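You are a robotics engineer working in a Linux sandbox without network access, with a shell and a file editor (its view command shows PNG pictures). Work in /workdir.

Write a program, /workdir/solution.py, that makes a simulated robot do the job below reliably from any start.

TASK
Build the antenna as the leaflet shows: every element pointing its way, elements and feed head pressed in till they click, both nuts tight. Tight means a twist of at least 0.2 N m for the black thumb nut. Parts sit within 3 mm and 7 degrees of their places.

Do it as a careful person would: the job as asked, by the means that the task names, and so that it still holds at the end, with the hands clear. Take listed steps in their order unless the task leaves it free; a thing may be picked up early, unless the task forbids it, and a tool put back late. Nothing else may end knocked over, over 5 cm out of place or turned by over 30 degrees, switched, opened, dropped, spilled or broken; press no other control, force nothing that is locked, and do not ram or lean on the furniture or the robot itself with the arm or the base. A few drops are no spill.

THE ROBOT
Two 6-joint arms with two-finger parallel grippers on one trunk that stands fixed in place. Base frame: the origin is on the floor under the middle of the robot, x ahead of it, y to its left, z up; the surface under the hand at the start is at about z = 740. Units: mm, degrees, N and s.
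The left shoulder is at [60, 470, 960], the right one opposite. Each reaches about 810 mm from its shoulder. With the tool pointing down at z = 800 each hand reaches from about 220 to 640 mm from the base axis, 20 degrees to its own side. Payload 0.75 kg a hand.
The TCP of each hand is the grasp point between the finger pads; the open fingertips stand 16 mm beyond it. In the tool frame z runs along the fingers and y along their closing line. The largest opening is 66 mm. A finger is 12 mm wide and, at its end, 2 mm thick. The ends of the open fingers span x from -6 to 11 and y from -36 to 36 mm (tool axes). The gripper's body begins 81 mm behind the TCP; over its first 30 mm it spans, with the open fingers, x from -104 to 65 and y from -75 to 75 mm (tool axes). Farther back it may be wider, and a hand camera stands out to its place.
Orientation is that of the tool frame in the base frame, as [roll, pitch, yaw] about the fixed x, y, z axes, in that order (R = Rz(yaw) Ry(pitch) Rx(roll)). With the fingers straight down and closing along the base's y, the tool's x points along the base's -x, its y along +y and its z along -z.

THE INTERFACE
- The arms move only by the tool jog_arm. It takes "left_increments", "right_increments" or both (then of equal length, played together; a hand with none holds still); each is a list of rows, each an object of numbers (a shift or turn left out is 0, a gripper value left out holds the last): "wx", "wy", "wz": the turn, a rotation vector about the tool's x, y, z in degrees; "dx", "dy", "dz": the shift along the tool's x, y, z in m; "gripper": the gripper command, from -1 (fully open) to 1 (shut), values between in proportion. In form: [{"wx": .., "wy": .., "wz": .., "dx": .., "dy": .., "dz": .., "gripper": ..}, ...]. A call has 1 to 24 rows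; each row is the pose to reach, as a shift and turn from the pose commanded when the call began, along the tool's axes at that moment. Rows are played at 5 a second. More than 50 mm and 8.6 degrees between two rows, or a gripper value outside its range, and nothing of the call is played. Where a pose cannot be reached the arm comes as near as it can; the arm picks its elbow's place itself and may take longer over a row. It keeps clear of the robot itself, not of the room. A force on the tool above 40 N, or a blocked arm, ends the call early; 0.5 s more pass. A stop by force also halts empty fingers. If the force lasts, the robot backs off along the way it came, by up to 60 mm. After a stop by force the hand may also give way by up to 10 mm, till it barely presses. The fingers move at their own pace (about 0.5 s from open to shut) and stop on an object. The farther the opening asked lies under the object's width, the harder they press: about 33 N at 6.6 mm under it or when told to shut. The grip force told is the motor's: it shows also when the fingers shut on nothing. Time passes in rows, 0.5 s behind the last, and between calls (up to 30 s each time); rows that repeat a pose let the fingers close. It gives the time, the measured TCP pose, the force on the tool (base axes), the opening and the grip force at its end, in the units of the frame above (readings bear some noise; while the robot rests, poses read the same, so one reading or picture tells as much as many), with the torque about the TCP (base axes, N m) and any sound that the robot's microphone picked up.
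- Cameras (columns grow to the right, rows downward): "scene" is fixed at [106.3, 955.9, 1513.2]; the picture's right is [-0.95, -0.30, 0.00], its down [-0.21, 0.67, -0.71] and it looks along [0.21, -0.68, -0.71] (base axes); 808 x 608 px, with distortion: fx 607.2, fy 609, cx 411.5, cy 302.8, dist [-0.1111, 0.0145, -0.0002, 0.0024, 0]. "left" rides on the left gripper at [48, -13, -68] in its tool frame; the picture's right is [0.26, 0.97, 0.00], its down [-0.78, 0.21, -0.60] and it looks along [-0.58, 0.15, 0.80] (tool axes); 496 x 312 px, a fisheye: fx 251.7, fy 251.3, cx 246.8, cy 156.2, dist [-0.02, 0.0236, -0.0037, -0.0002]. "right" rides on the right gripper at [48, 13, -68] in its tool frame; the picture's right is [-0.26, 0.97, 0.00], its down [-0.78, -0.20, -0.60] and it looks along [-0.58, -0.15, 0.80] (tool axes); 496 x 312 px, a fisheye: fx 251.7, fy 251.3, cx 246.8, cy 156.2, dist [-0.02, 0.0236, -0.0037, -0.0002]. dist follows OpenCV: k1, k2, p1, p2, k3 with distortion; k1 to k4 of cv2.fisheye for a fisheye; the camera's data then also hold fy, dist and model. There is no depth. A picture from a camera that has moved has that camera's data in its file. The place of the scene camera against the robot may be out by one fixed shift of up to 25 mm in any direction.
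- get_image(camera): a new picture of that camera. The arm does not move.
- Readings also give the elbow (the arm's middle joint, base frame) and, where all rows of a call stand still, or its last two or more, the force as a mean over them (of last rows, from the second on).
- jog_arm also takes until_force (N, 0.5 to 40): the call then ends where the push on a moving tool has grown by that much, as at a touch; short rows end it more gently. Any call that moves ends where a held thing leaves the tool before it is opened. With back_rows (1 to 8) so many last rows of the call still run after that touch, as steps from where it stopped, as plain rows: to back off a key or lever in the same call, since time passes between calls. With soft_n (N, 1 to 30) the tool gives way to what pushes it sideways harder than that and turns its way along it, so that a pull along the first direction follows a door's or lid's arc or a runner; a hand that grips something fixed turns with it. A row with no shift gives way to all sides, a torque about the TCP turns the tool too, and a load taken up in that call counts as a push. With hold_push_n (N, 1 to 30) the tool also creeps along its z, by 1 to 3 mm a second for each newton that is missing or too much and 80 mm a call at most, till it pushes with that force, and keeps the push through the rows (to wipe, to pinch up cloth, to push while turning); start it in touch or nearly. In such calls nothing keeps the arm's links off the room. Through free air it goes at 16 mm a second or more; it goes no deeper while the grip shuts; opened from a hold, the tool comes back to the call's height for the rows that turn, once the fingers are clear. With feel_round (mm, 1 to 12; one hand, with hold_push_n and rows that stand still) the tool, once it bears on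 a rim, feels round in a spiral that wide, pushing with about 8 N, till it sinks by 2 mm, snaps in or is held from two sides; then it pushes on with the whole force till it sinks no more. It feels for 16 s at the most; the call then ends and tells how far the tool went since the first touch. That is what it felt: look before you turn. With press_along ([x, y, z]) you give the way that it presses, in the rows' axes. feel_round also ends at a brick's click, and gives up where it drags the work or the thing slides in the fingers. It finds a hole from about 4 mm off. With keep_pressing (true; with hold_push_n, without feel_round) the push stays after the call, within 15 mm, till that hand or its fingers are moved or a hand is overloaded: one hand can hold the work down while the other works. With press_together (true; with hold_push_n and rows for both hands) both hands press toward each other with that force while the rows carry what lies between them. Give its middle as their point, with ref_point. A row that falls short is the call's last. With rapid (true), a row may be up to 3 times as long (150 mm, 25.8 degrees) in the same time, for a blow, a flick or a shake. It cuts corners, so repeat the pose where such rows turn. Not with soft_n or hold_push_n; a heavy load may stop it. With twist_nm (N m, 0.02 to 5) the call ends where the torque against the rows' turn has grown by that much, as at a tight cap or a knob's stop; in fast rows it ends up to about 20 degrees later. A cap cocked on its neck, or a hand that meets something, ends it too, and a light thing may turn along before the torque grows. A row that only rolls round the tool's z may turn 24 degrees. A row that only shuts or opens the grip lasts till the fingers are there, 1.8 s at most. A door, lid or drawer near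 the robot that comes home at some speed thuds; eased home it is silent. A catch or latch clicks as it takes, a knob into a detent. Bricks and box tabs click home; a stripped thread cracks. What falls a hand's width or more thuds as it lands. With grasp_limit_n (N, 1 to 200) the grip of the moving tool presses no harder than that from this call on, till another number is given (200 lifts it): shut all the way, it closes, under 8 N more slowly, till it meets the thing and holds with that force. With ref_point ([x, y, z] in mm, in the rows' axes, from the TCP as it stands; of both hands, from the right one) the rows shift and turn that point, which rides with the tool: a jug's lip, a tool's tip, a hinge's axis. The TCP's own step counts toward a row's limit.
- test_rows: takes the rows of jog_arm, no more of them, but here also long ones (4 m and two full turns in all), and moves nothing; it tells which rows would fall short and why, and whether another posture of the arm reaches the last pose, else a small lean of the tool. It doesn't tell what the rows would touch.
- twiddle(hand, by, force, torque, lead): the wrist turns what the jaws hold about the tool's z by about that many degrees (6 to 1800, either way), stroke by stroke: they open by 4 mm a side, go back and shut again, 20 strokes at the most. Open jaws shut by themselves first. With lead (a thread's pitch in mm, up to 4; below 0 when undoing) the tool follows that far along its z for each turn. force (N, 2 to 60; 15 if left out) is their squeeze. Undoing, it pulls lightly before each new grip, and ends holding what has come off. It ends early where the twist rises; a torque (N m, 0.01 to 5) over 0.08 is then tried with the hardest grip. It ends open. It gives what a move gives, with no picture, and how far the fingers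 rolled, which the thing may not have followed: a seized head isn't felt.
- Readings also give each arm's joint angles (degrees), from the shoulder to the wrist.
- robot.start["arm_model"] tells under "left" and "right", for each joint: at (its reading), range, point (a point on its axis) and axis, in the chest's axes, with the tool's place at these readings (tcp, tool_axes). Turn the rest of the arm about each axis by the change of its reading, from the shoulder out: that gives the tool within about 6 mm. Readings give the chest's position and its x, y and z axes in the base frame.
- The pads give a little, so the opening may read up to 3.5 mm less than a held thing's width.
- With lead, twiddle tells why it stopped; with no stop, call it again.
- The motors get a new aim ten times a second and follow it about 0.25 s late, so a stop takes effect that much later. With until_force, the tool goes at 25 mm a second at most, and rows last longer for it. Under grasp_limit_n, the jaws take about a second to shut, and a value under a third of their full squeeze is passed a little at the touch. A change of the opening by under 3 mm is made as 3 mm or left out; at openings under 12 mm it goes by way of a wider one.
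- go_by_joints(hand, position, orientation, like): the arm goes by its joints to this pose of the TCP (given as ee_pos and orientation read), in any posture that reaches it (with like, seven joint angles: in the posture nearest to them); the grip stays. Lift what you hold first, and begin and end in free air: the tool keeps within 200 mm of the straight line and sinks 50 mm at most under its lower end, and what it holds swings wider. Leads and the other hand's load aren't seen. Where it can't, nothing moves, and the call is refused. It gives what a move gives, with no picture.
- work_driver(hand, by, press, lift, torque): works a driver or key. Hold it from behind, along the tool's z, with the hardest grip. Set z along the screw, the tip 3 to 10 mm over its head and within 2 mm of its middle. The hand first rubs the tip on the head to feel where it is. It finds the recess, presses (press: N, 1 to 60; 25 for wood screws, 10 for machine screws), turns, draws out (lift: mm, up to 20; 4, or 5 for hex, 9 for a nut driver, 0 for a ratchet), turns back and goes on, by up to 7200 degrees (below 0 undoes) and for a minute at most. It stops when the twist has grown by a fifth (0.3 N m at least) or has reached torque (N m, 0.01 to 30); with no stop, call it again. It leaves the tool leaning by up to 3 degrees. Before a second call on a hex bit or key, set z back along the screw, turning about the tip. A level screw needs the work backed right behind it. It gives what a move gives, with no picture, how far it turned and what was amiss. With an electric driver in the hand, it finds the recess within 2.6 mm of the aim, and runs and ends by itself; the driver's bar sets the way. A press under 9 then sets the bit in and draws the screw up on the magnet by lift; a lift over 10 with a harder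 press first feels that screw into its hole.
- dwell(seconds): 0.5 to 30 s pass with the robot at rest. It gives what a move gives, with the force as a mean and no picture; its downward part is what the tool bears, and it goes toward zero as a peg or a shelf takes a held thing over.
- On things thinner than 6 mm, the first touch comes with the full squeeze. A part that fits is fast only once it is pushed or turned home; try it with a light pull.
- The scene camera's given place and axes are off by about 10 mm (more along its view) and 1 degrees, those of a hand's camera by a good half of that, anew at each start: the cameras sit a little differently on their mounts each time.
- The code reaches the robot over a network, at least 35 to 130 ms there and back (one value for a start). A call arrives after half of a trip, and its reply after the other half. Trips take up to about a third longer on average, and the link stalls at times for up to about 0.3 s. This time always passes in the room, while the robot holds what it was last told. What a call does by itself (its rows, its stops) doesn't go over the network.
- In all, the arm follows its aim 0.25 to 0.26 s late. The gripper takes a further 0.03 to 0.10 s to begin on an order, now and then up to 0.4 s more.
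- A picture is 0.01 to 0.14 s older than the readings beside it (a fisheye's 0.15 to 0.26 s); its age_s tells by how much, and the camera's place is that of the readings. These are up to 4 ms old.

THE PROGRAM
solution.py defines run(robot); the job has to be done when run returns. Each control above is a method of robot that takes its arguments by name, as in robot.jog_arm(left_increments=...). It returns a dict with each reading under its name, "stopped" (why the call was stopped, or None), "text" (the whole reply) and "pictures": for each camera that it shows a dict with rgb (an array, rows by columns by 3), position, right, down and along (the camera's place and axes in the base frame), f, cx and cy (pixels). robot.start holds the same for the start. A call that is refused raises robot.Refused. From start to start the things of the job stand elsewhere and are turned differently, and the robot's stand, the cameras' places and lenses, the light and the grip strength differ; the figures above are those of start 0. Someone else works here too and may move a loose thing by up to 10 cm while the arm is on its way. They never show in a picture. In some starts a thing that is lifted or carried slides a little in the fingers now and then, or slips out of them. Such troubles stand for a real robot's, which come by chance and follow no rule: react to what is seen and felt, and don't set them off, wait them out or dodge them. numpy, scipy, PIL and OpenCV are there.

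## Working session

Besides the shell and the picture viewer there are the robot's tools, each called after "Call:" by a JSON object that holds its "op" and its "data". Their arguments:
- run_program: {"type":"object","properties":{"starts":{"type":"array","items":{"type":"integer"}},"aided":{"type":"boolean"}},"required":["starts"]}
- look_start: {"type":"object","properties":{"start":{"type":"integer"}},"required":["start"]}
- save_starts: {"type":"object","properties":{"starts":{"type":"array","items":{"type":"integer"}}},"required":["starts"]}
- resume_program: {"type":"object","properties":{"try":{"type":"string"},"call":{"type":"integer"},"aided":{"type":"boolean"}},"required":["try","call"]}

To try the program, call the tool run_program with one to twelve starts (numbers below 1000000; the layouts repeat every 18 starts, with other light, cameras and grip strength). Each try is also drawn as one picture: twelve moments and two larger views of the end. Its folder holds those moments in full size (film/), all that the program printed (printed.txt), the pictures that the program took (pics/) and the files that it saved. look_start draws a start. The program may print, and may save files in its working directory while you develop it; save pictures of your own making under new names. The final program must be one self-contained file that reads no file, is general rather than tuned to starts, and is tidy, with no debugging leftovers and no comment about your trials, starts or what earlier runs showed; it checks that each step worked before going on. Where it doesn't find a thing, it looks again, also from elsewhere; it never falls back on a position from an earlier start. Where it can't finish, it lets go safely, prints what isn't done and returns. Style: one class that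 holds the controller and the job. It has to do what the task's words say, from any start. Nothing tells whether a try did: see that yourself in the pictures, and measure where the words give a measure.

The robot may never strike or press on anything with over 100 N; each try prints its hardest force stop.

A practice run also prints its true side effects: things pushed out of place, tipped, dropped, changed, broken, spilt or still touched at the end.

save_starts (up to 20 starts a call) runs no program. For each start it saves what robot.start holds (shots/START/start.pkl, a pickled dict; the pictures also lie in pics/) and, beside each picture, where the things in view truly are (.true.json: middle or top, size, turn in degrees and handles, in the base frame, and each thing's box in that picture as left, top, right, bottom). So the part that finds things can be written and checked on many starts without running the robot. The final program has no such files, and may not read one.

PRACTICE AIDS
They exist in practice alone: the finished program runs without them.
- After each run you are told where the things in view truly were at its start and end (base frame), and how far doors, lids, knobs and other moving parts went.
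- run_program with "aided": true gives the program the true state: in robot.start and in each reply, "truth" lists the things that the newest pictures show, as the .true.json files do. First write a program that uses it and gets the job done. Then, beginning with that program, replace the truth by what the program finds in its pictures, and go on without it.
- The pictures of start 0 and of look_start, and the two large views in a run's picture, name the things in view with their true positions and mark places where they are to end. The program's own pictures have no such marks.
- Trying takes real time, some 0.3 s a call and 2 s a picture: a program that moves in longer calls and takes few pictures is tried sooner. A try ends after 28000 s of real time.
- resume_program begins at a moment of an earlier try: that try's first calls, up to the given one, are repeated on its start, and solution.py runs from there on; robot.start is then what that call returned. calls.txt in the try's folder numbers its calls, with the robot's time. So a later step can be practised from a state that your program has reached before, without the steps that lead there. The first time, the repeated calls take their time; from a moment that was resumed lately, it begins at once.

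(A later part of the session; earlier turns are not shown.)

```bash
cd /workdir; cat src/g_plan.py src/h_ctl.py
```

```text
# ---------------------------------------------------------------- planning: room, grasps and routes from hand to hand

SHUT = 0.
STANDOFF, HOVER = 40., 4.5
HOPELESS = 70.                              # the cost from which a way is not worth trying
GAPE = 9.                                   # by how much the fingers open beyond what they are to take


@functools.lru_cache(maxsize=None)
def hand_shape(side, width):
    """Fingers, rail, motor, camera and wrist; all but the fingers with some room to spare."""
    body = [box((-33, 25), (-78, 78), (-133, -84)), box((-111, -30), (-25, 25), (-163, -94)),
            box((33, 65), (-17 - 13 * side, 17 - 13 * side), (-111, -75)), box((-45, 45), (-36, 36), (-260, -125))]
    fingers = [finger_solid(k, width, (0, 53, 63, 80)) for k in (1, -1)]
    return make_shape([(corners, 'black') for corners in fingers + body], spacing=6.)


def clearance(shape, pose, points, limit=16.):
    """How far a shape at a pose keeps from the points, up to a limit."""
    local = (points - pose[:3, 3]) @ pose[:3, :3]
    local = local[((local > shape.bounds[:, 0].min(0) - limit) & (local < shape.bounds[:, 1].max(0) + limit)).all(1)]
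    for planes, (low, high) in zip(shape.planes, shape.bounds):
        near = local[((local > low - limit) & (local < high + limit)).all(1)]
        limit = min(limit, (near @ planes[:, :3].T + planes[:, 3]).max(1).min(initial=limit))
        limit = max(limit, -4.)
        if limit < 0:
            break
    return limit


def headroom(shape, poses):
    """How far a shape keeps above the bench top."""
    return (poses[..., 2, :3] @ shape.corners.T).min(-1) + poses[..., 2, 3] - TABLE


def crowding(room, least, enough):
    """The cost of having so little room."""
    return np.where(room < least, np.inf, 6 * np.clip((enough - room) / (enough - least), 0, 1) ** 2)


def body_room(side, poses, width):
    """How far a hand at these poses keeps from the zones round its base and shoulder that the robot will not enter."""
    finger = np.array([(0, 2, 0), (-10, 9, -21), (8, 9, -21), (-15, 17, -42), (13, 17, -42), (-28, 26, -66), (22, 28, -66)])
    finger = finger + [0, width / 2, 0]
    points = np.vstack([finger, finger * [1, -1, 1], box((-30, 22), (-70, 70), (-90, -130)),
                        box((-108, -70, 62), (0,), (-90,)), (-108, 0, -160)])
    room, near = np.full(poses.shape[:-2], 99.), (poses[..., 0, 3] < 380) & (poses[..., 2, 3] < 1000)
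    x, y, z = np.moveaxis(apply(poses[near], points), -1, 0)
    room[near] = np.minimum(np.maximum(x - 176, z - 835), np.maximum(np.hypot(x - 60, y - 470 * side) - 104, z - 916)).min(-1)
    return room


def strain(side, poses, width=OPEN):
    """The cost of having the fingertips at these poses, for the nearness of the joints' limits and of the robot itself."""
    return crowding(leeway(solve_joints(side, poses @ inv(TIP))), 2, 18) + crowding(body_room(side, poses, width), 4, 26)


def lean(poses):
    return angle_between(poses[..., :3, 2], (0, 0, -1))


def pinches(frames, width, pitches, depths, cost, firm=False, passing=False):
    """Grasps that close along the y of one of the frames. depths: how far the tips pass its origin, and what that costs.
    A firm grasp will do to mount the part, a passing one to hold it between two others."""
    rows = [(pose @ turn('y', pitch) @ turn('z', flip) @ move(z=depth), width, cost + extra + min(abs(pitch), 60) / 30,
             firm and abs(pitch) <= 45, passing and pitch % 30 == 0 and not extra)
            for pose, pitch, flip, (depth, extra) in itertools.product(frames, pitches, (0, 180), depths.items())]
    return np.array(rows, [('pose', float, (4, 4)), ('width', float), ('cost', float), ('firm', bool), ('passing', bool)])


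def make_grasps(kind, shape):
    all_round, slanted = range(-180, 180, 15), range(-45, 46, 15)
    if kind == 'element':
        end = shape.corners[:, 0].max()
        sets = [pinches([DOWN], 18, all_round, {3: 0, 0: 1, -2: 3}, 0, firm=True),
                pinches([move(z=-6) @ turn('x', 90) @ DOWN], 28, all_round, {3: 0}, 5)]
        for along, pitch in itertools.product((21, 31, 42, 54, 70, 90, 115, end - 6), slanted):
            if along < end - 4:
                corner, frames = 4.9 * abs(np.sin(np.radians(pitch))), move(along) @ turn('x', np.arange(0, 360, 15)) @ DOWN
                depths = {(past - corner) / np.cos(np.radians(pitch)): cost for past, cost in ((8, 0), (5, .3), (3.8, 1), (2.7, 2.5))}
                sets.append(pinches(frames, 8, [pitch], depths, 1 + abs(along - 42) / 20, passing=along <= 70))
    elif kind == 'feed head':
        sides = turn('z', np.array([0, 90])) @ DOWN
        sets = [pinches(sides, 22, all_round, {4: 0, 0: 1, -3: 2}, 0, firm=True, passing=True),
                pinches(move(z=-20) @ sides, 8, all_round, {3: 0}, 2, passing=True)]
    elif kind == 'upper boom':
        sets = [pinches([move(0, -174 - off, -10) @ turn('y', roll) @ turn('z', 90) @ DOWN], 20, slanted, {6: 0, 3: 1},
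                        abs(off) / 10, firm=roll == 0 and abs(off) <= 30, passing=abs(off) <= 30)
                for off in (0, -15, 15, -30, 30, -50, 50, -80, 80, -120, 120, -160, 160) for roll in (0, 90, 180, 270)]
    else:
        sides = move(z=1.5 * (kind == 'nut')) @ turn('z', np.arange(0, 180, 15)) @ DOWN
        ends = [sides] + [turn('x', 180) @ sides] * (kind == 'spacer')
        width = 2 * shape.corners[:, 0].max()
        sets = [pinches(np.concatenate(ends), width, slanted, {4: 0, 1: 1, -2: 3}, 0, firm=True, passing=True),
                pinches(sides, width, (-120, -105, -90, -75, -60, 60, 75, 90, 105, 120, 150, 180, -150), {4: 0, 1: 1}, 1)]
    return np.concatenate(sets)


def stances(thing, grasps):
    """For each grasp, the ways in which the open hand may stand: square to the part, or askew, so that the pads turn it."""
    yaws = {'element': (0, -20, 20, -40, 40, -60, 60), 'feed head': (0, -20, 20)}.get(thing.kind, (0,))
    yaw, pitch = np.array([(yaw, 0) for yaw in yaws] + [(0, 10)] * (thing.kind == 'upper boom')).T
    ways, square = np.repeat(grasps[:, None], len(yaw), 1), thing.pose @ grasps['pose'][:, None]
    ways['pose'] = inv(thing.pose) @ placed(turn('y', pitch) @ turn('z', yaw) @ square, square[..., :3, 3])
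    ways['width'] = np.minimum(ways['width'] + abs(yaw) * (ways['width'] < 10) / 3 + (abs(yaw) + pitch) / 4, OPEN - GAPE)
    ways['cost'] += 7 * (abs(yaw) + pitch > 0) + abs(yaw) / 8
    return ways


def attitudes(kind, shape):
    """The turns of a part that leave it the same, that leave it looking nearly the same, and in which it lies at rest."""
    quarters, spins, plain = np.arange(0, 360, 90), turn('z', np.arange(0, 360, 15)), np.eye(4)[None]
    if kind == 'element':
        rolls = turn('x', quarters)
        return plain, rolls, turn('y', np.degrees(4.3 / shape.corners[:, 0].max())) @ rolls[1:]
    if kind == 'upper boom':
        rolls = move(z=-10) @ turn('y', quarters) @ move(z=10)
        return plain, rolls, rolls
    if kind == 'feed head':
        faces = np.concatenate([turn('x', quarters), turn('y', quarters[1::2])])
        return turn('z', quarters), faces, faces[1:]
    ends = turn('x', quarters[::2])
    if kind == 'nut':
        return spins, ends, ends
    return np.concatenate([spins, spins @ ends[1]]), plain, np.concatenate([ends, turn('x', 90) @ spins[::2]])


def cheapest(costs, extra, patience=400):
    """The least sum of a cost and of extra(its index), which is worked out only where it matters; and that index."""
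    best = np.inf, None
    for index in np.argsort(costs)[:patience]:
        if not costs[index] < best[0] - .3:
            break
        best = min(best, (costs[index] + extra(index), index), key=lambda pair: pair[0])
    return best


def cheapest_chain(nodes, edges, check_node, check_edge, bound, patience=1500):
    """The cheapest way through layers of nodes with matrices of edges between them. The checks give further costs."""
    checked, best = set(), (bound, None)
    for _ in range(patience):
        totals, back = nodes[0], []
        for edge, node in zip(edges, nodes[1:]):
            sums = totals[:, None] + edge
            back.append(sums.argmin(0))
            totals = sums[back[-1], np.arange(len(node))] + node
        chain = [totals.argmin()]
        total = totals[chain[0]]
        if not total < best[0] - 1:
            break
        for pointers in back[::-1]:
            chain.insert(0, pointers[chain[0]])
        for item in [*enumerate(chain), *zip(itertools.count(), chain, chain[1:])]:
            if item not in checked and total < best[0]:
                checked.add(item)
                costs, check = (nodes, check_node) if len(item) == 2 else (edges, check_edge)
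                extra = check(*item)
                costs[item[0]][item[1:]] += extra
                total += extra
        if total < best[0]:
            best = total, chain
    return best


def meeting_poses(left, right):
    """Poses of a part at which two hands with these grasps might meet in front of the robot, and their costs."""
    x, y, z, yaw, pitch, roll = (axis.ravel() for axis in np.meshgrid(
        (350, 410), (0, 70), TABLE + np.array([150, 190]), (0, -30, 30), (0, 30), (0, -25, 25)))
    down = unit(left[:3, 2] + right[:3, 2])
    across = frame((left[:3, 3] + right[:3, 3]) / 2, down, np.cross(left[:3, 2], right[:3, 2]))
    poses = move(x, y, z) @ turn('z', yaw) @ turn('y', -pitch) @ turn('x', roll) @ turn('x', 180) @ inv(across)
    return poses, (x - 350) / 200 + (z - TABLE - 150) / 40 + (abs(yaw) + pitch + abs(roll)) / 100


def passing_costs(held, wanted):
    """A first estimate of the costs of passing a part from each of some grasps to each of others."""
    angle = angle_between(held[:, None, :3, 2], wanted[:, :3, 2])
    apart = norm(held[:, None, :3, 3] - wanted[:, :3, 3], axis=-1)
    crossed = abs(held[:, :3, 1] @ wanted[:, :3, 1].T) < .3
    return np.where((angle > 65) & (angle < 150) & ((apart > 14) | crossed), abs(angle - 100) / 30, np.inf)

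class Antenna:
    """The controller and the job. A step that goes wrong raises RuntimeError, and the job takes it up again."""

    def __init__(self, robot):
        self.robot = robot
        self.arms = [Record(name=name, side=side, errors=USUAL_ERRORS, sightings=[], lead=np.zeros(6), masks={},
                            gain=None, load=None, parked=False) for name, side in (('left', 1), ('right', -1))]
        self.things, self.tried, self.dice = [], None, np.random.default_rng(0)
        self.add('shoulders', shoulders(), 'black', np.eye(4))
        self.boom = self.add('lower boom', lower_boom(), 'many')
        for colour in COLOURS:
            self.add_parts('element', colour, element(colour), 2)
        self.add_parts('spacer', 'brass', spacer('brass'))
        self.add_parts('spacer', 'white', spacer('white'))
        self.add_parts('upper boom', 'many', upper_boom())
        self.add_parts('nut', 'black', thumb_nut(), 2)
        self.add_parts('feed head', 'white', feed_head())
        self.steps = self.leaflet_steps()
        self.read(robot.start)
        for arm in self.arms:
            picture = robot.start['pictures'][arm.name]
            arm.mount = inv(arm.tool @ TIP) @ frame(picture['position'], picture['along'], picture['right'])

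    def add(self, kind, shape, paint, pose=None, loose=False, **more):
        self.things.append(Record(number=len(self.things), kind=kind, shape=shape, paint=paint, pose=pose, loose=loose, **more))
        return self.things[-1]

    def add_parts(self, kind, paint, shape, count=1):
        same, alike, resting = attitudes(kind, shape)
        for _ in range(count):
            self.add(kind, shape, paint, loose=True, same=same, alike=alike, resting=resting, grasps=make_grasps(kind, shape),
                     last_seen=None, vain_searches=0)

    def other(self, arm):
        return self.arms[arm is self.arms[0]]

    def holder(self, thing):
        return next((arm for arm in self.arms if arm.load is thing), None)

    # ------------------------------------------------------------ moving

    def read(self, reply):
        self.reply = reply
        for arm in self.arms:
            arm.tool = move(*reply[arm.name + '_ee_pos'])
            arm.tool[:3, :3] = Rotation.from_euler('xyz', reply[arm.name + '_orientation'], degrees=True).as_matrix()
            arm.opening = reply[arm.name + '_gripper_width']
            self.take_readings(arm, solve_joints(arm.side, arm.tool))
        return reply

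    @staticmethod
    def take_readings(arm, readings):
        arm.readings = readings
        arm.joints = readings + joint_errors(arm.side, readings, arm.errors)
        arm.pose = links(arm.side, arm.joints)[-1] @ TIP
        if arm.load:
            arm.load.pose = arm.pose @ inv(arm.grasp['pose'])

    def jog(self, arm, steps, opening=None, **options):
        """Plays steps (mm and degrees) from the commanded pose of the tool."""
        rows = [dict(zip(('dx', 'dy', 'dz', 'wx', 'wy', 'wz'), (step * [.001, .001, .001, 1, 1, 1]).tolist()))
                for step in np.asarray(steps, float)]
        if opening is not None:
            rows = [dict(row, gripper=float(np.clip(1 - 2 * opening / OPEN, -1, 1))) for row in rows]
        try:
            return self.read(self.robot.jog_arm(**{arm.name + '_increments': rows}, **options))
        except self.robot.Refused as refusal:
            raise RuntimeError(f'a move of the {arm.name} arm was refused: {refusal}') from refusal

    def follow(self, arm, path, opening=None, extra=0., **until):
        """Leads the joints through true angles, one set a row, aiming each ahead by as much as friction holds it back.
        until: what is to end the move early. Tells whether that came about."""
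        reached, lead, aims = arm.readings, np.clip(arm.lead, -FRICTION, FRICTION), [arm.readings + arm.lead]
        for target in path - joint_errors(arm.side, path, arm.errors):
            moving = abs(target - reached) > .02
            lead, reached = np.where(moving, np.sign(target - reached) * FRICTION, lead), np.where(moving, target, reached)
            aims.append(reached + lead * (1 + extra))
        poses = links(arm.side, aims - SAG)[-1]
        far, turned = gap(poses[:-1], poses[1:])
        counts = np.maximum(far / 44, turned / 7.8).astype(int) + 1
        aims = np.vstack([aims[0], *[np.linspace(a, b, n + 1)[1:] for a, b, n in zip(aims, aims[1:], counts)], aims[-1]])
        poses = links(arm.side, aims - SAG)[-1]
        for first in range(0, len(poses) - 1, 24):
            stopped = self.jog(arm, to_step(inv(poses[first]) @ poses[first + 1:first + 25]), opening, **until)['stopped']
            far, turned = gap(arm.tool, poses[first:first + 25][-1])
            if stopped or far > 40 or turned > 9:
                arm.lead = np.zeros(6)
                if stopped and until:
                    return True
                raise RuntimeError(f'the {arm.name} arm was stopped: {stopped or "it fell short"}')
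        arm.lead = lead
        return False

    def line(self, arm, goal, opening=None, pace=12.):
        """Moves the fingertips straight to a pose, easing in."""
        far, turned = gap(arm.pose, goal)
        shares = np.linspace(0, 1, int(max(far / pace, turned / 4) + 2.5))[1:]
        path = solve_joints(arm.side, between(arm.pose, goal, np.sin(shares * np.pi / 2)) @ inv(TIP))
        if leeway(path).min() < -4:
            raise RuntimeError(f'the {arm.name} arm cannot reach that far')
        self.follow(arm, path, opening)

    def settle(self, arm, goal, tolerances, point=(0, 0, 0)):
        """Nudges the joints until a point that rides with the hand is where it is when the hand is at the goal.
        tolerances: along and about the room's axes. Joints that need not turn back for it do most of the work.
        Where the hand meets something, it gives up and takes back the nudges that went into pressing."""
        stuck, owed, best, idle = np.zeros(6), np.zeros(6), np.inf, 0
        for _ in range(14):
            poses = links(arm.side, arm.joints + np.r_[np.zeros((1, 6)), np.eye(6) / 10])[-1] @ TIP
            errors = np.c_[apply(poses, point) - apply(goal, point), to_step(poses @ inv(goal))[:, 3:]] / tolerances
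            if abs(errors[0]).max() < 1:
                return True
            idle = idle + 1 if abs(norm(errors[0]) - best) < .15 * best else 0
            best = best if idle else norm(errors[0])
            if idle > 2:
                break
            slopes, effort = (errors[1:] - errors[0]).T * 10, np.full(6, .5)
            for _ in range(2):
                change = -np.linalg.solve(slopes.T @ slopes + np.diag(effort), slopes.T @ errors[0])
                effort = np.where(change * arm.lead < 0, 40 * FRICTION, .5)
            change = np.where(abs(change) * norm(slopes, axis=0) > .25, .85 * change, 0)
            before, extra = arm.joints, np.where(change * arm.lead < 0, -CAUTION, .3 * (stuck * change > 0))
            self.follow(arm, (arm.joints + change)[None], extra=extra)
            stuck = np.where((arm.joints - before) * change < .25 * change ** 2, change, 0)
            owed = np.where((stuck != 0) | (change == 0), owed + stuck + extra * arm.lead, 0)
        arm.lead = arm.lead + owed
        self.follow(arm, arm.joints[None])
        return False

    def sweep(self, arm, stations, opening=None, pace=32.):
        """Moves by the joints through stations of true angles."""
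        path = joint_path(arm.side, [arm.joints, *stations], pace)
        self.follow(arm, np.vstack([path[1:-1], path[-1] + (path[-2] - path[-1]) * np.array([[.45], [.15], [0]])]), opening)


    def surroundings(self, arm, *apart, hands=True):
        """Points on all that an arm has to keep clear of."""
        other = self.other(arm)
        bodies = [(thing.shape, thing.pose) for thing in self.things
                  if thing.pose is not None and thing is not arm.load and thing not in apart]
        bodies += [(hand_shape(other.side, round(other.opening)), other.pose)] * hands
        return np.vstack([apply(pose, shape.cloud) for shape, pose in bodies])

    @staticmethod
    def room(arm, pose, points, opening=None):
        """How far a hand at a pose, and what it holds, keep from the points and from the bench."""
        bodies = [(hand_shape(arm.side, round(opening or arm.opening)), pose)]
        if arm.load:
            bodies.append((arm.load.shape, pose @ inv(arm.grasp['pose'])))
        return min(min(clearance(shape, place, points), headroom(shape, place)) for shape, place in bodies)

    def travel(self, arm, goal, opening=None):
        """Moves by the joints to a pose, round whatever is in the way."""
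        def joints_at(pose):
            return np.clip(solve_joints(arm.side, pose @ inv(TIP)), LOWEST + 1, HIGHEST - 1)

        def trouble(index):
            poses = links(arm.side, joint_path(arm.side, [arm.joints, *ways[index]], 10))[-1] @ TIP
            steps = np.arange(len(poses))
            needed = np.minimum(15, np.minimum(ends[0] - 2 + 2 * steps, ends[1] - 2 + 2 * steps[::-1]))
            margin = body_room(arm.side, poses, widest)
            cost = 2 * max(0, min(22, margin[0], margin[-1]) - margin.min())
            for step in np.argsort(poses[:, 2, 3]):
                room = self.room(arm, poses[step], points, widest)
                cost += max(0, needed[step] - room) ** 2 / 5
                if cost > 60 or room < min(3, needed[step]):
                    return np.inf
            return cost

        def exits(pose):
            poses = [move(z=height) @ pose for height in (0, 40, 100, 170)]
            return [joints_at(pose) for pose in poses + [pose @ move(z=-back) for back in (60, 130) if lean(pose) > 15]]

        points, widest, end = self.surroundings(arm), max(arm.opening, opening or 0), joints_at(goal)
        ends = [self.room(arm, pose, points, widest) for pose in (arm.pose, goal)]
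        ways = [[end]]
        for first, last in itertools.product(exits(arm.pose), exits(goal)):
            middle = links(arm.side, (first + last) / 2)[-1] @ TIP
            ways.append([first, last, end])
            ways += [[first, joints_at(placed(middle, (x, middle[1, 3], z))), last, end] for x, z in ((380, 950), (420, 1030))]
        lengths = np.array([norm(np.diff([arm.joints, *way], axis=0), axis=1).sum() / 25 for way in ways])
        index = cheapest(lengths, trouble)[1]
        if index is None:
            raise RuntimeError(f'the {arm.name} arm finds no free way')
        arm.parked = False
        self.sweep(arm, ways[index], opening)

    def park(self, arm):
        if not arm.parked:
            self.travel(arm, move(280, 540 * arm.side, 1000) @ DOWN)
            arm.parked = True

    def set_fingers(self, arm, opening):
        self.jog(arm, np.zeros((3, 6)), opening)
```

```bash
cd /workdir; cat src/j_route.py src/l_job.py
```

```text
    # ------------------------------------------------------------ choosing how to hold a part

    def nearby(self, arm, thing, places):
        """The points of the surroundings that a hand can come near when it is at work on a part at some places."""
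        points, places = self.surroundings(arm, thing, hands=False), places.reshape(-1, 4, 4)[:, :3, 3]
        reach = thing.shape.radius * 2 + 260
        return points[((points > places.min(0) - reach) & (points < places.max(0) + reach)).all(1)]

    @staticmethod
    def posture_costs(arm, widths, poses):
        """What speaks against having the hand, opened for these widths, at these poses; the things around aside."""
        costs = lean(poses) / 20
        for width in np.unique(widths):
            some, opening = np.broadcast_to(widths == width, costs.shape), round(width + GAPE)
            costs[some] += crowding(headroom(hand_shape(arm.side, opening), poses[some]), .5, 3)
            for back, up, weight in ((0, 0, 1), (STANDOFF, 0, .3), (0, STANDOFF, .3)):
                some = some & np.isfinite(costs)
                costs[some] += weight * strain(arm.side, move(z=up) @ poses[some] @ move(z=-back), opening)
        return costs

    @staticmethod
    def access(arm, thing, grasp, pose, points):
        """The cost of the tightness of the open hand's way to a grasp of a part at a pose."""
        if clearance(hand_shape(arm.side, round(grasp['width'] + 5)), grasp['pose'], thing.shape.cloud, 2) < .8:
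            return np.inf
        hand, room = hand_shape(arm.side, round(grasp['width'] + GAPE)), 7.
        for back in (0, 10, 24, STANDOFF):
            room = clearance(hand, pose @ grasp['pose'] @ move(z=-back), points, room) if room > 1 else room
        return float(crowding(room, 1, 7))

    @staticmethod
    def roofing(thing, pose, points):
        """The cost of a part's lying under something, so that it cannot be raised straight up."""
        above = points[points[:, 2] > apply(pose, thing.shape.corners)[:, 2].max() + 5]
        return 3. * any(clearance(thing.shape, move(z=height) @ pose, above, 4) < 4 for height in range(15, 125, 18))

    def taking(self, arm, thing, grasps):
        """The costs of picking a part up by each grasp, and a closer check of one: added cost and the open hand's stance."""
        points, ways = self.nearby(arm, thing, thing.pose), stances(thing, grasps)
        costs = ways['cost'] + self.posture_costs(arm, ways['width'], thing.pose @ ways['pose'])
        costs += self.roofing(thing, thing.pose, points)

        @functools.lru_cache(None)
        def check(index):
            cost, way = cheapest(costs[index], lambda k: self.access(arm, thing, ways[index, k], thing.pose, points))
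            return cost - costs[index].min(), ways[index, way]
        return costs.min(1), check

    def reach_cost(self, thing):
        """The cost of the easiest way to pick a part up."""
        takes = [self.taking(arm, thing, thing.grasps) for arm in self.arms]
        return min(cheapest(costs, lambda index: check(index)[0])[0] for costs, check in takes)

    def setting(self, arm, thing, grasps, goals, usable):
        """The costs of setting a part at one of the goals by each grasp, and a closer check of one: added cost and goal."""
        points, costs = self.nearby(arm, thing, goals), np.full((len(grasps), len(goals)), np.inf)
        costs[usable] = self.posture_costs(arm, grasps['width'][usable, None], goals @ grasps['pose'][usable, None])
        costs += .6 * (headroom(thing.shape, goals) - headroom(thing.shape, goals).min())

        @functools.lru_cache(None)
        def check(index):
            cost, goal = cheapest(costs[index], lambda k: self.access(arm, thing, grasps[index], goals[k], points), 30)
            return cost - costs[index].min(), goal
        return costs.min(1), check

    def meeting(self, giver, thing, held, wanted, points):
        """The cost of passing a part from one grasp to another, and the part's best pose for that."""
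        holds = [(giver, held), (self.other(giver), wanted)]
        hands = [hand_shape(arm.side, round(grasp['width'] + GAPE)) for arm, grasp in holds]
        giving = apply(held['pose'], hands[0].cloud)
        room = min(clearance(hands[1], wanted['pose'] @ move(z=-back), giving, 10) for back in (0, 20))
        cost = crowding(room, 3, 10) + self.access(holds[1][0], thing, wanted, np.eye(4), giving[:0])
        if cost == np.inf:
            return cost, None
        poses, costs = meeting_poses(*[grasp['pose'] for _, grasp in holds[::giver.side]])
        for arm, grasp in holds:
            costs += strain(arm.side, poses @ grasp['pose']) + strain(arm.side, poses @ grasp['pose'] @ move(z=-STANDOFF)) / 2

        def trouble(index):
            bodies = [(thing.shape, poses[index])] + [(hand, poses[index] @ grasp['pose']) for hand, (_, grasp) in zip(hands, holds)]
            return crowding(min(min(clearance(*body, points, 22), headroom(*body)) for body in bodies), 18, 22)
        extra, index = cheapest(costs, trouble, 40)
        return cost + extra, None if index is None else poses[index]

    def route(self, thing, goals, mounting=True):
        """The cheapest way of a part to one of the goals: its cost, its holds (arm, grasp) in turn,
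        the open hand's stance for the first of them, and that goal."""
        holder, best = self.holder(thing), Record(cost=HOPELESS, holds=None)
        grasps = np.append(thing.grasps, holder.grasp) if holder else thing.grasps
        last = np.arange(len(grasps)) == len(grasps) - 1
        takes = {arm.name: (np.where(last & (arm is holder), 0, np.inf), lambda index: (0., None)) if holder
                 else self.taking(arm, thing, grasps) for arm in self.arms}
        usable = np.isfinite(np.minimum(takes['left'][0], takes['right'][0])) | (grasps['passing'] & bool(holder))
        usable = grasps['firm'] if mounting else usable
        sets = {arm.name: self.setting(arm, thing, grasps, goals, usable) for arm in self.arms}
        points = self.surroundings(self.arms[0], thing, hands=False)
        points = points[points[:, 2] > TABLE + 30]
        for hops, first in itertools.product(range(4 if mounting else 2 if holder else 1), self.arms):
            arms = ([first, self.other(first)] * 2)[:hops + 1]
            costs = [takes[first.name][0]] + [np.where(last & bool(holder), np.inf, grasps['cost'] + 7)] * hops
            costs[-1] = costs[-1] + sets[arms[-1].name][0]
            costs[1:-1] = [np.where(grasps['passing'], cost, np.inf) for cost in costs[1:-1]]
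            layers = [np.argsort(cost)[:min(500, np.isfinite(cost).sum())] for cost in costs]
            if not min(map(len, layers)):
                continue
            edges = [passing_costs(grasps['pose'][a], grasps['pose'][b]) for a, b in zip(layers, layers[1:])]

            def check_node(layer, node):
                index = layers[layer][node]
                return ((takes[first.name][1](index)[0] if layer == 0 else 0)
                        + (sets[arms[-1].name][1](index)[0] if layer == hops else 0))

            def check_edge(layer, a, b):
                return self.meeting(arms[layer], thing, grasps[layers[layer][a]], grasps[layers[layer + 1][b]], points)[0]

            cost, chain = cheapest_chain([cost[layer] for cost, layer in zip(costs, layers)], edges, check_node, check_edge, best.cost)
            if chain:
                best = Record(cost=cost, holds=[(arm, grasps[layer[node]].copy()) for arm, layer, node in zip(arms, layers, chain)],
                              stance=takes[first.name][1](layers[0][chain[0]])[1],
                              goal=goals[sets[arms[-1].name][1](layers[-1][chain[-1]])[1]])
        return best

    # ------------------------------------------------------------ the job

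    def leaflet_steps(self):
        """What goes where, in the leaflet's order. The rods point to either side in turn, the upper ones against the lower."""
        def add(kind, paint, base, place, skill):
            part = next(thing for thing in self.things if (thing.kind, thing.paint) == (kind, paint)
                        and all(step.part is not thing for step in steps))
            steps.append(Record(number=len(steps), kind=kind, paint=paint, base=base, place=place, skill=skill, part=part,
                                thing=None, begun=False, home=skill == 'slip_on', done=False, proud=THREAD * (kind == 'nut')))
            return part

        def add_elements(base, first):
            for index, (colour, place) in enumerate(zip(COLOURS, SOCKETS)):
                add('element', colour, base, move(0, -place, 8) @ turn('z', first + 180 * index), 'plug_in')

        steps = []
        add_elements(self.boom, 0)
        add('spacer', 'brass', self.boom, move(0, 0, 10), 'slip_on')
        add('spacer', 'white', self.boom, move(0, -FAR_STUD, 10), 'slip_on')
        upper = add('upper boom', 'many', self.boom, move(0, 0, 40), 'slip_on')
        for stud in (0, FAR_STUD):
            add('nut', 'black', upper, move(0, -stud, NUT_HEIGHT / 2), 'slip_on')
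        add_elements(upper, 180)
        add('feed head', 'white', upper, move(0, -FEED_SOCKET, 11), 'plug_in')
        return steps

    def foresee(self, step, whole=True):
        """What it will cost to mount a step's part, or just to pick it up, once the steps before are done."""
        thing, poses = step.part, [thing.pose for thing in self.things]
        if thing.pose is None:
            return HOPELESS
        for earlier in self.steps[:step.number]:
            earlier.part.pose = earlier.base.pose @ earlier.place
        cost = self.route(thing, step.base.pose @ step.place @ thing.same).cost if whole else self.reach_cost(thing)
        for other, pose in zip(self.things, poses):
            other.pose = pose
        return cost

    def allot(self):
        """Of two like parts, gives the earlier step the one that would be harder to get at later on."""
        for early, late in itertools.combinations(self.steps, 2):
            if (early.kind, early.paint) == (late.kind, late.paint):
                costs = []
                for _ in range(2):
                    costs.append(sum(min(self.foresee(step), 45) for step in (early, late)))
                    early.part, late.part = late.part, early.part
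                if costs[1] < costs[0]:
                    early.part, late.part = late.part, early.part

    def make_way(self, step):
        """Lays a step's part elsewhere if the growing antenna would bar the way to it."""
        thing = step.part
        if thing.pose is None:
            self.search(thing)
        if self.holder(thing) or self.foresee(step, False) > self.reach_cost(thing) + 2.5:
            self.relocate(thing, lambda: self.foresee(step), HOPELESS if self.holder(thing) else self.foresee(step) - 2)

    def choose(self, step):
        """The part for a step: the one in hand, else one whose place is known, for choice the one allotted to it."""
        things = [thing for thing in self.things if thing.loose and (thing.kind, thing.paint) == (step.kind, step.paint)]
        return min(things, key=lambda thing: (not self.holder(thing), thing.pose is None, thing is not step.part))

    @staticmethod
    def target(step):
        """Where a step's part is to be when the hand lets go of it."""
        return move(z=step.proud) @ step.base.pose @ step.place

    def mount(self, step):
        """Sets a step's part in its place, unless an earlier try has left it there, and looks whether it is there."""
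        thing, goal, step.begun, views = self.choose(step), step.base.pose @ step.place, True, []
        if thing.pose is None:
            self.search(thing)
        far, turned = gap(self.target(step) @ thing.same, thing.pose)
        if self.holder(thing) or not step.home or not ((far < 3.5) & (turned < 14)).any():
            arm, twisted = self.fetch(thing, goal @ thing.same)
            getattr(self, step.skill)(arm, step, inv(goal) @ twisted)
            views.append(self.look(arm))
        self.inspect(thing, self.target(step), views)
        thing.loose, step.thing = False, thing

    def carry_out(self, step):
        if step.thing is None or step.thing.loose:
            self.mount(step)
        if step.kind == 'nut':
            self.tighten(step)
        step.done = True

    def inspect(self, thing, goal, views):
        """Checks by sight that a part sits at its place; from more sides if the views at hand leave doubt."""
        for yaw in (0, 70, -70):
            if yaw or not views:
                views = views + self.look_at(self.arms, apply(goal, thing.shape.middle), 200, turn('z', yaw) @ DOWN, thing)
            result = fit(views, thing.shape, goal, [1, 1, 1, 1, 1, 1], self.screens(thing), (4, 2, 1.5))
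            if result.count > 12 and result.score > (.45 if yaw else .55):
                thing.pose = result.pose if thing.kind == 'upper boom' else goal
                return
        self.lose(thing)
        raise RuntimeError(f'the {thing.paint} {thing.kind} is not at its place')

    def recover(self):
        """Draws both hands clear after a mishap, and sees to it that the next try goes another way."""
        if self.tried:
            (thing, grasp), self.tried = self.tried, None
            far, turned = gap(thing.grasps['pose'], grasp['pose'])
            thing.grasps['cost'] += 3 * ((far < 12) & (turned < 25))
        for arm in self.arms:
            self.manage(self.check_load, arm)
        for arm in sorted(self.arms, key=lambda arm: arm.load is not None):
            if not arm.parked and self.room(arm, arm.pose, self.surroundings(arm)) < 10:
                if arm.load:
                    self.manage(self.lift_out, arm)
                else:
                    self.manage(self.line, arm, arm.pose @ move(z=-STANDOFF), min(OPEN, arm.opening + 4))

    @staticmethod
    def manage(action, *arguments):
        """Tells whether an action went well; if not, prints why."""
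        try:
            action(*arguments)
            return True
        except (RuntimeError, ValueError) as trouble:
            print(trouble)
            return False

    def attempt(self, action, *arguments, tries=12):
        for _ in range(tries):
            if self.manage(action, *arguments):
                return True
            self.recover()
        return False

    def stand_down(self):
        """Lays down what a hand still holds, and takes both hands away."""
        self.attempt(self.empty_hands, tries=3)
        for arm in self.arms:
            self.attempt(self.park, arm, tries=3)

    def build(self):
        if self.attempt(self.survey, tries=2):
            self.allot()
            for step in self.steps:
                self.attempt(self.make_way, step, tries=3)
            for step in self.steps:
                if not self.attempt(self.carry_out, step):
                    break
        self.stand_down()
        undone = [f'{step.paint} {step.kind}' for step in self.steps if not step.done]
        print('Not done: ' + ', '.join(undone) if undone else 'The antenna is built.')


def run(robot):
    Antenna(robot).build()
```

```bash
cd /workdir; cat src/k_skill.py
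```

```text
    # ------------------------------------------------------------ handling parts

    def grip(self, arm, thing, grasp):
        """Shuts the fingers and checks that they have the part. The pads set it straight but for their own plane."""
        off = to_step(inv(thing.pose @ grasp['pose']) @ arm.pose)
        grasp['pose'] = grasp['pose'] @ to_pose(off * [1, 0, 1, 0, 1, 0])
        self.set_fingers(arm, SHUT)
        if not grasp['width'] - 4.5 < arm.opening < grasp['width'] + 3.5:
            self.set_fingers(arm, max(arm.opening, grasp['width']) + GAPE)
            self.line(arm, arm.pose @ move(z=-STANDOFF))
            raise RuntimeError(f'the {arm.name} hand missed the {thing.paint} {thing.kind}')
        arm.load, arm.grasp, arm.misses, arm.examined = thing, grasp, 0, False

    def release(self, arm):
        """Opens the fingers a little and draws the hand back."""
        arm.load = None
        self.set_fingers(arm, arm.grasp['width'] + GAPE)
        self.line(arm, arm.pose @ move(z=-STANDOFF))

    def check_load(self, arm):
        if arm.load and arm.opening < arm.grasp['width'] - 4.8 - .2 * max(0, arm.grasp['width'] - 8):
            thing, arm.load = arm.load, None
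            self.lose(thing)
            raise RuntimeError(f'the {thing.paint} {thing.kind} slipped out of the {arm.name} hand')

    def close_in(self, arm, thing, grasp):
        """Brings the open fingers round a part."""
        goal = thing.pose @ grasp['pose']
        self.line(arm, goal @ move(z=-20), grasp['width'] + GAPE)
        self.settle(arm, goal @ move(z=-20), [1.5, 1.5, 2.5, 1.5, 1.5, 1.5])
        self.line(arm, goal @ move(z=-1), pace=6)
        self.settle(arm, goal, [1, 1, .7, 1.5, 1.5, 1.5])

    def lift_out(self, arm):
        """Raises what the hand holds: out of a hole or off a stud, then sideways if something is above it."""
        thing, points, start = arm.load, self.surroundings(arm, hands=False), arm.pose
        free = next((up for up in range(0, 80, 4) if clearance(thing.shape, move(z=up) @ thing.pose, points, 0) > -2), 0)
        along = np.degrees(np.arctan2(*thing.pose[1::-1, np.ptp(thing.shape.corners, axis=0).argmax()]))
        courses = np.vstack([apply(turn('z', along + np.arange(0, 360, 30)), (1, 0, 0)), -start[:3, 2]])
        ways = [np.array([(0, 0, free + STANDOFF)])]
        for up, length, course in itertools.product((7, 16, 30), (25, 50, 90, 140, 200, 260, 320), courses):
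            ways.append(np.cumsum([(0, 0, free + up), length * course, (0, 0, STANDOFF)], 0))
        costs = np.array([norm(way[-1]) / 60 + strain(arm.side, move(*way.T) @ start, arm.opening).max() / 3 for way in ways])

        def trouble(index):
            corners, cost = np.vstack([(0, 0, free), ways[index], ways[index][-1] + (0, 0, 60)]), 0.
            for a, b in zip(corners, corners[1:]):
                for shift in np.linspace(a, b, int(norm(b - a) / 7) + 2)[1:]:
                    needed = min(6, norm(shift - corners[0]) / 4 - 4)
                    cost += max(0, needed - self.room(arm, move(*shift) @ start, points)) ** 2 / 3
                    if cost > 80:
                        return 80
            return cost
        index = cheapest(costs, trouble)[1]
        for shift in ways[index or 0]:
            self.line(arm, move(*shift) @ start, pace=8)
        self.check_load(arm)

    def pick(self, arm, thing, grasp, stance):
        """Picks a part up, unless it turns out to lie otherwise than was thought."""
        self.tried, like = (thing, grasp), thing.pose @ stance['pose']
        middle = (like[:3, 3] + apply(thing.pose, thing.shape.middle if thing.kind == 'upper boom' else (0, 0, 0))) / 2
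        views = self.look_at([arm], middle, 190, like @ turn('x', 20 * arm.side), thing)
        if views and not self.confirm(thing, views):
            return
        pose = thing.pose @ stance['pose'] @ move(z=-STANDOFF)
        wide = min(self.room(arm, pose, self.surroundings(arm), OPEN), body_room(arm.side, pose[None], OPEN)[0] - 15) > 8
        self.park(self.other(arm))
        self.travel(arm, pose, OPEN if wide else stance['width'] + GAPE)
        if self.confirm(thing, views + [self.look(arm)]):
            self.close_in(arm, thing, stance)
            self.grip(arm, thing, grasp)
            self.lift_out(arm)
            if stance['width'] > grasp['width']:
                self.examine(arm)

    def hand_over(self, giver, grasp):
        """Passes a part to the other hand, unless it turns out to sit otherwise than was thought."""
        thing, taker, self.tried = giver.load, self.other(giver), (giver.load, grasp)
        pose = self.meeting(giver, thing, giver.grasp, grasp, self.surroundings(giver, hands=False))[1]
        if gap(pose, thing.pose)[0] > 3 or gap(pose, thing.pose)[1] > 3:
            self.park(taker)
            self.travel(giver, pose @ giver.grasp['pose'])
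            self.check_load(giver)
        self.travel(taker, thing.pose @ grasp['pose'] @ move(z=-STANDOFF), min(OPEN, grasp['width'] + 35))
        if self.measure_load(giver, self.look(taker)):
            self.close_in(taker, thing, grasp)
            self.grip(taker, thing, grasp)
            self.release(giver)
            self.park(giver)
            self.check_load(taker)

    def fetch(self, thing, goals, mounting=True):
        """Gets a part into a hand that can set it at one of the goals. Gives that arm and that goal."""
        self.empty_hands(thing)
        for _ in range(12):
            if thing.pose is None:
                self.search(thing)
            route, holder = self.route(thing, goals, mounting), self.holder(thing)
            if not route.holds:
                if not (mounting and self.relocate(thing, lambda: self.route(thing, goals).cost)):
                    break
            elif not holder:
                self.pick(route.holds[0][0], thing, route.holds[0][1], route.stance)
            elif len(route.holds) > 1:
                self.hand_over(holder, route.holds[1][1])
            else:
                return holder, route.goal
        raise RuntimeError(f'the {thing.paint} {thing.kind} cannot be brought to its place')

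    def free_places(self, thing):
        """Poses in which a part may be laid on the bench; first those that are handy and need little tilting."""
        ways = np.concatenate([thing.resting, thing.alike[:1]]) if self.holder(thing) else thing.resting
        x, y, yaw = (axis.ravel() for axis in np.meshgrid(np.arange(-215, 120, 45), np.arange(-600, 300, 50), np.arange(0, 360, 45)))
        spots = self.boom.pose @ move(x, y, FLOOR) @ turn('z', yaw + 22 * (y % 100 > 0))
        poses = (spots[:, None] @ move(*-thing.shape.middle * [1, 1, 0]) @ ways).reshape(-1, 4, 4)
        poses = move(z=-headroom(thing.shape, poses)) @ poses
        poses = poses[self.vacant(apply(poses, thing.shape.corners[::5]), ()).all(1)]
        costs = (norm(apply(poses, thing.shape.middle)[:, :2] - (340, 80), axis=1) + self.dice.uniform(0, 250, len(poses))
                 + 4 * angle_between(poses[:, 2, :3], thing.pose[2, :3]) * (self.holder(thing) is None))
        points = self.surroundings(self.arms[0], thing, hands=False)
        points = points[points[:, 2] < TABLE + 50]
        return (pose for pose in poses[np.argsort(costs)] if clearance(thing.shape, pose, points, 20) >= 20)

    def relocate(self, thing, prospect=float, bound=HOPELESS):
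        """Lays a part down elsewhere, if there is a place for which prospect() gives a cost under a bound."""
        def with_drops(poses):
            return (move(z=np.array([2.5, 7, 14]))[:, None] @ poses).reshape(-1, 4, 4)
        places, options, holder, pose = self.free_places(thing), [], self.holder(thing), thing.pose
        for _ in range(40):
            goals = np.array(list(itertools.islice(places, 8)))
            if len(options) > 3 or not len(goals):
                break
            route = self.route(thing, with_drops(goals), False)
            if route.holds:
                thing.pose = move(z=-headroom(thing.shape, route.goal)) @ route.goal
                if holder:
                    holder.load = None
                cost = prospect()
                options += [(route.cost + cost, thing.pose)] * bool(cost < bound)
                thing.pose = pose
                if holder:
                    holder.load = thing
        if options:
            self.lay_down(*self.fetch(thing, with_drops(min(options, key=lambda option: option[0])[1]), False))
        return bool(options)

    def empty_hands(self, apart=None):
        for arm in self.arms:
            if arm.load and arm.load is not apart and not self.relocate(arm.load):
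                raise RuntimeError(f'the {arm.name} hand finds no place to lay its part down')

    def lay_down(self, arm, goal):
        pose = goal @ arm.grasp['pose']
        self.park(self.other(arm))
        self.travel(arm, move(z=25) @ pose)
        self.check_load(arm)
        self.line(arm, move(z=2) @ pose, pace=6)
        self.settle(arm, pose, [4, 4, .8, 2, 2, 3])
        thing = arm.load
        self.release(arm)
        thing.pose = move(z=-headroom(thing.shape, thing.pose)) @ thing.pose

    # ------------------------------------------------------------ mounting parts

    def aim(self, arm, step, twist, height, tolerances=(.5, .5, 2.2, 1.2, 1.2, 1.2)):
        """Holds a part at a height above its place. twist: which of its like ways round it is to take.
        Gives the pose that the part is to have, as the hand's camera sees it."""
        thing = arm.load
        foot = (0, thing.shape.middle[1], thing.shape.corners[:, 2].min())
        self.park(self.other(arm))
        self.travel(arm, move(z=height + 14) @ step.base.pose @ step.place @ twist @ arm.grasp['pose'])
        for above in (height + 4, height):
            self.check_load(arm)
            view = self.look(arm)
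            if not self.measure_load(arm, view):
                raise RuntimeError(f'the {thing.paint} {thing.kind} has shifted in the {arm.name} hand')
            site = self.site(view, step)
            pose = move(z=above) @ site @ twist @ arm.grasp['pose']
            self.line(arm, pose, pace=5)
            self.settle(arm, pose, tolerances, apply(inv(twist @ arm.grasp['pose']), foot))
        return site

    def press(self, arm, force, **options):
        """Presses straight down. Tells whether something was heard to snap in."""
        self.line(arm, move(z=-1) @ arm.pose)
        reply = self.jog(arm, np.zeros((5, 6)), hold_push_n=force, press_along=(-arm.tool[2, :3]).tolist(), **options)
        if not reply['stopped']:                # only a stop brings the command back to where the hand is
            self.jog(arm, np.outer((2, 4, 6, 8), np.r_[-arm.tool[2, :3], 0, 0, 0]), until_force=.5)
        arm.lead = np.zeros(6)
        return any(line.startswith('heard') and ('snap' in line or 'click' in line) for line in reply['text'].split('\n'))

    @staticmethod
    def offset(site, thing):
        """How far a part is beside a place, and how far above it."""
        x, y, z = apply(inv(site) @ thing.pose, thing.shape.middle) - thing.shape.middle
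        return np.hypot(x, y), z

    def give_up_try(self, arm, trouble):
        self.check_load(arm)
        arm.misses += 1
        self.lift_out(arm)
        self.examine(arm)
        raise RuntimeError(f'the {arm.load.paint} {arm.load.kind} {trouble}')

    def plug_in(self, arm, step, twist):
        """Presses an element or the feed head into its square hole until it snaps. A peg that jams is rocked."""
        thing = arm.load
        height = HOVER - thing.shape.corners[:, 2].min() - step.place[2, 3]
        site = self.aim(arm, step, twist, height)
        step.home = self.press(arm, 28, feel_round=3)
        for pitch, roll in ((0, 0), (3, 0), (-3, 0), (6, 1.5), (-6, -1.5)):
            beside, above = self.offset(site, thing)
            if step.home or beside > 4 or not -2.5 < above < height - 6:
                break
            mouth = site @ twist @ move(z=-step.place[2, 3])
            rocked = mouth @ turn('y', pitch) @ turn('x', roll) @ move(z=step.place[2, 3] + max(above, 0) + 1)
            self.line(arm, rocked @ arm.grasp['pose'])
            step.home = self.press(arm, 30)
        if not step.home:
            self.give_up_try(arm, 'did not snap in')
        self.release(arm)

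    @staticmethod
    def over_stud(step, thing):
        """The height above its place at which a part just clears the stud."""
        return BOOM_TOP + STUD_TOP + HOVER - thing.shape.corners[:, 2].min() - (step.base.pose @ step.place)[2, 3]

    def slip_on(self, arm, step, twist):
        """Lowers a spacer or a nut over its stud, or the upper boom over both."""
        thing = arm.load
        height = self.over_stud(step, thing)
        site = self.aim(arm, step, twist, height, (.5, .5, 2, .4, 1, .15) if thing.kind == 'upper boom' else (.5, .5, 2.2, 1.2, 1.2, 3))
        for _ in range(4):
            self.press(arm, 9, feel_round=3)
            beside, above = self.offset(site, thing)
            if beside > 4.5 or above < step.proud - 4:
                break
            if above < step.proud + 2.5:
                return self.release(arm)
            self.line(arm, move(z=above + 1.5) @ site @ twist @ arm.grasp['pose'])
        self.give_up_try(arm, 'did not go on')

    def stroke(self, seat):
        """The arm that can turn a nut farthest in one stroke, and the poses of its hand along that stroke, a row apart.
        Upright, the hand turns about the wrist's axis; where that is out of reach, it leans and swings round the nut."""
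        options = []
        for arm, tilt in itertools.product(self.arms, range(-32, 33, 8)):
            poses = (seat @ turn('z', -np.arange(0, 540, 7.5)) @ move(z=3 + abs(tilt) / 15) @ DOWN
                     @ turn('y', tilt) @ move(0 if tilt else TIP[0, 3], 0, 5))
            joints = solve_joints(arm.side, poses @ inv(TIP))
            for first, count in itertools.product(range(48), range(7, 24, 2)):
                some = joints[first:first + count]
                if leeway(some).min() > 3 and abs(np.diff(some, axis=0)).max() < 20:
                    cost = abs(tilt) / 4 - count + 2 * crowding(leeway(some).min(), 3, 15)
                    options.append((cost, arm, poses[first:first + count]))
        if not options:
            raise RuntimeError('neither hand can turn the nut')
        return min(options, key=lambda option: option[0])[1:]

    def wring(self, arm, path):
        """Turns a seated nut on in small steps, until the pads slip on it. Gives the hardest twist that was read."""
        twists = []
        for _ in range(5):
            self.follow(arm, (arm.joints + (path[1] - path[0]) / 3)[None])
            twists.append(self.reply[arm.name + '_moment'][2])
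        return max(twists)

    def tighten(self, step):
        """Screws a nut down stroke by stroke, bearing lightly on it, until it is seen to be down and felt to be tight."""
        nut, seat = step.thing, step.base.pose @ step.place
        arm, poses = self.stroke(seat)
        path, idling, seated, tight = solve_joints(arm.side, poses @ inv(TIP)), [], False, False
        self.park(self.other(arm))
        self.travel(arm, poses[0] @ move(z=-STANDOFF), NUT_WIDTH + 20)
        self.line(arm, poses[0])
        for _ in range(int(THREAD * 60 / len(poses)) + 8):
            self.settle(arm, poses[0], [1.2, 1.2, 2, 2, 2, 5])
            self.set_fingers(arm, SHUT)
            gone = arm.opening < NUT_WIDTH - 5
            if seated:
                seated, tight = False, self.wring(arm, path) - np.median(idling or [.1]) > TIGHT
            elif not gone:
                seated = self.follow(arm, path[1:] - path[0] + arm.joints, twist_nm=.15, hold_push_n=3,
                                     press_along=(-arm.tool[2, :3]).tolist())
                idling += [self.reply[arm.name + '_moment'][2]] * (not seated)
            self.set_fingers(arm, NUT_WIDTH + 20)
            self.follow(arm, path[gap(poses, arm.pose)[1].argmin()::-1])
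            if tight:
                nut.pose = fit([self.look(arm)], nut.shape, seat, [1, 1, 3, 1, 1, 1], self.screens(nut), (6, 4, 2, 1.5)).pose
                tight = self.offset(seat, nut)[1] < 1.6
            if tight or gone:
                break
        self.line(arm, arm.pose @ move(z=-STANDOFF))
        if gone:
            nut.loose = True
            self.lose(nut)
        if gone or not tight:
            raise RuntimeError('the nut has come off its stud' if gone else 'the nut is not tight')
```

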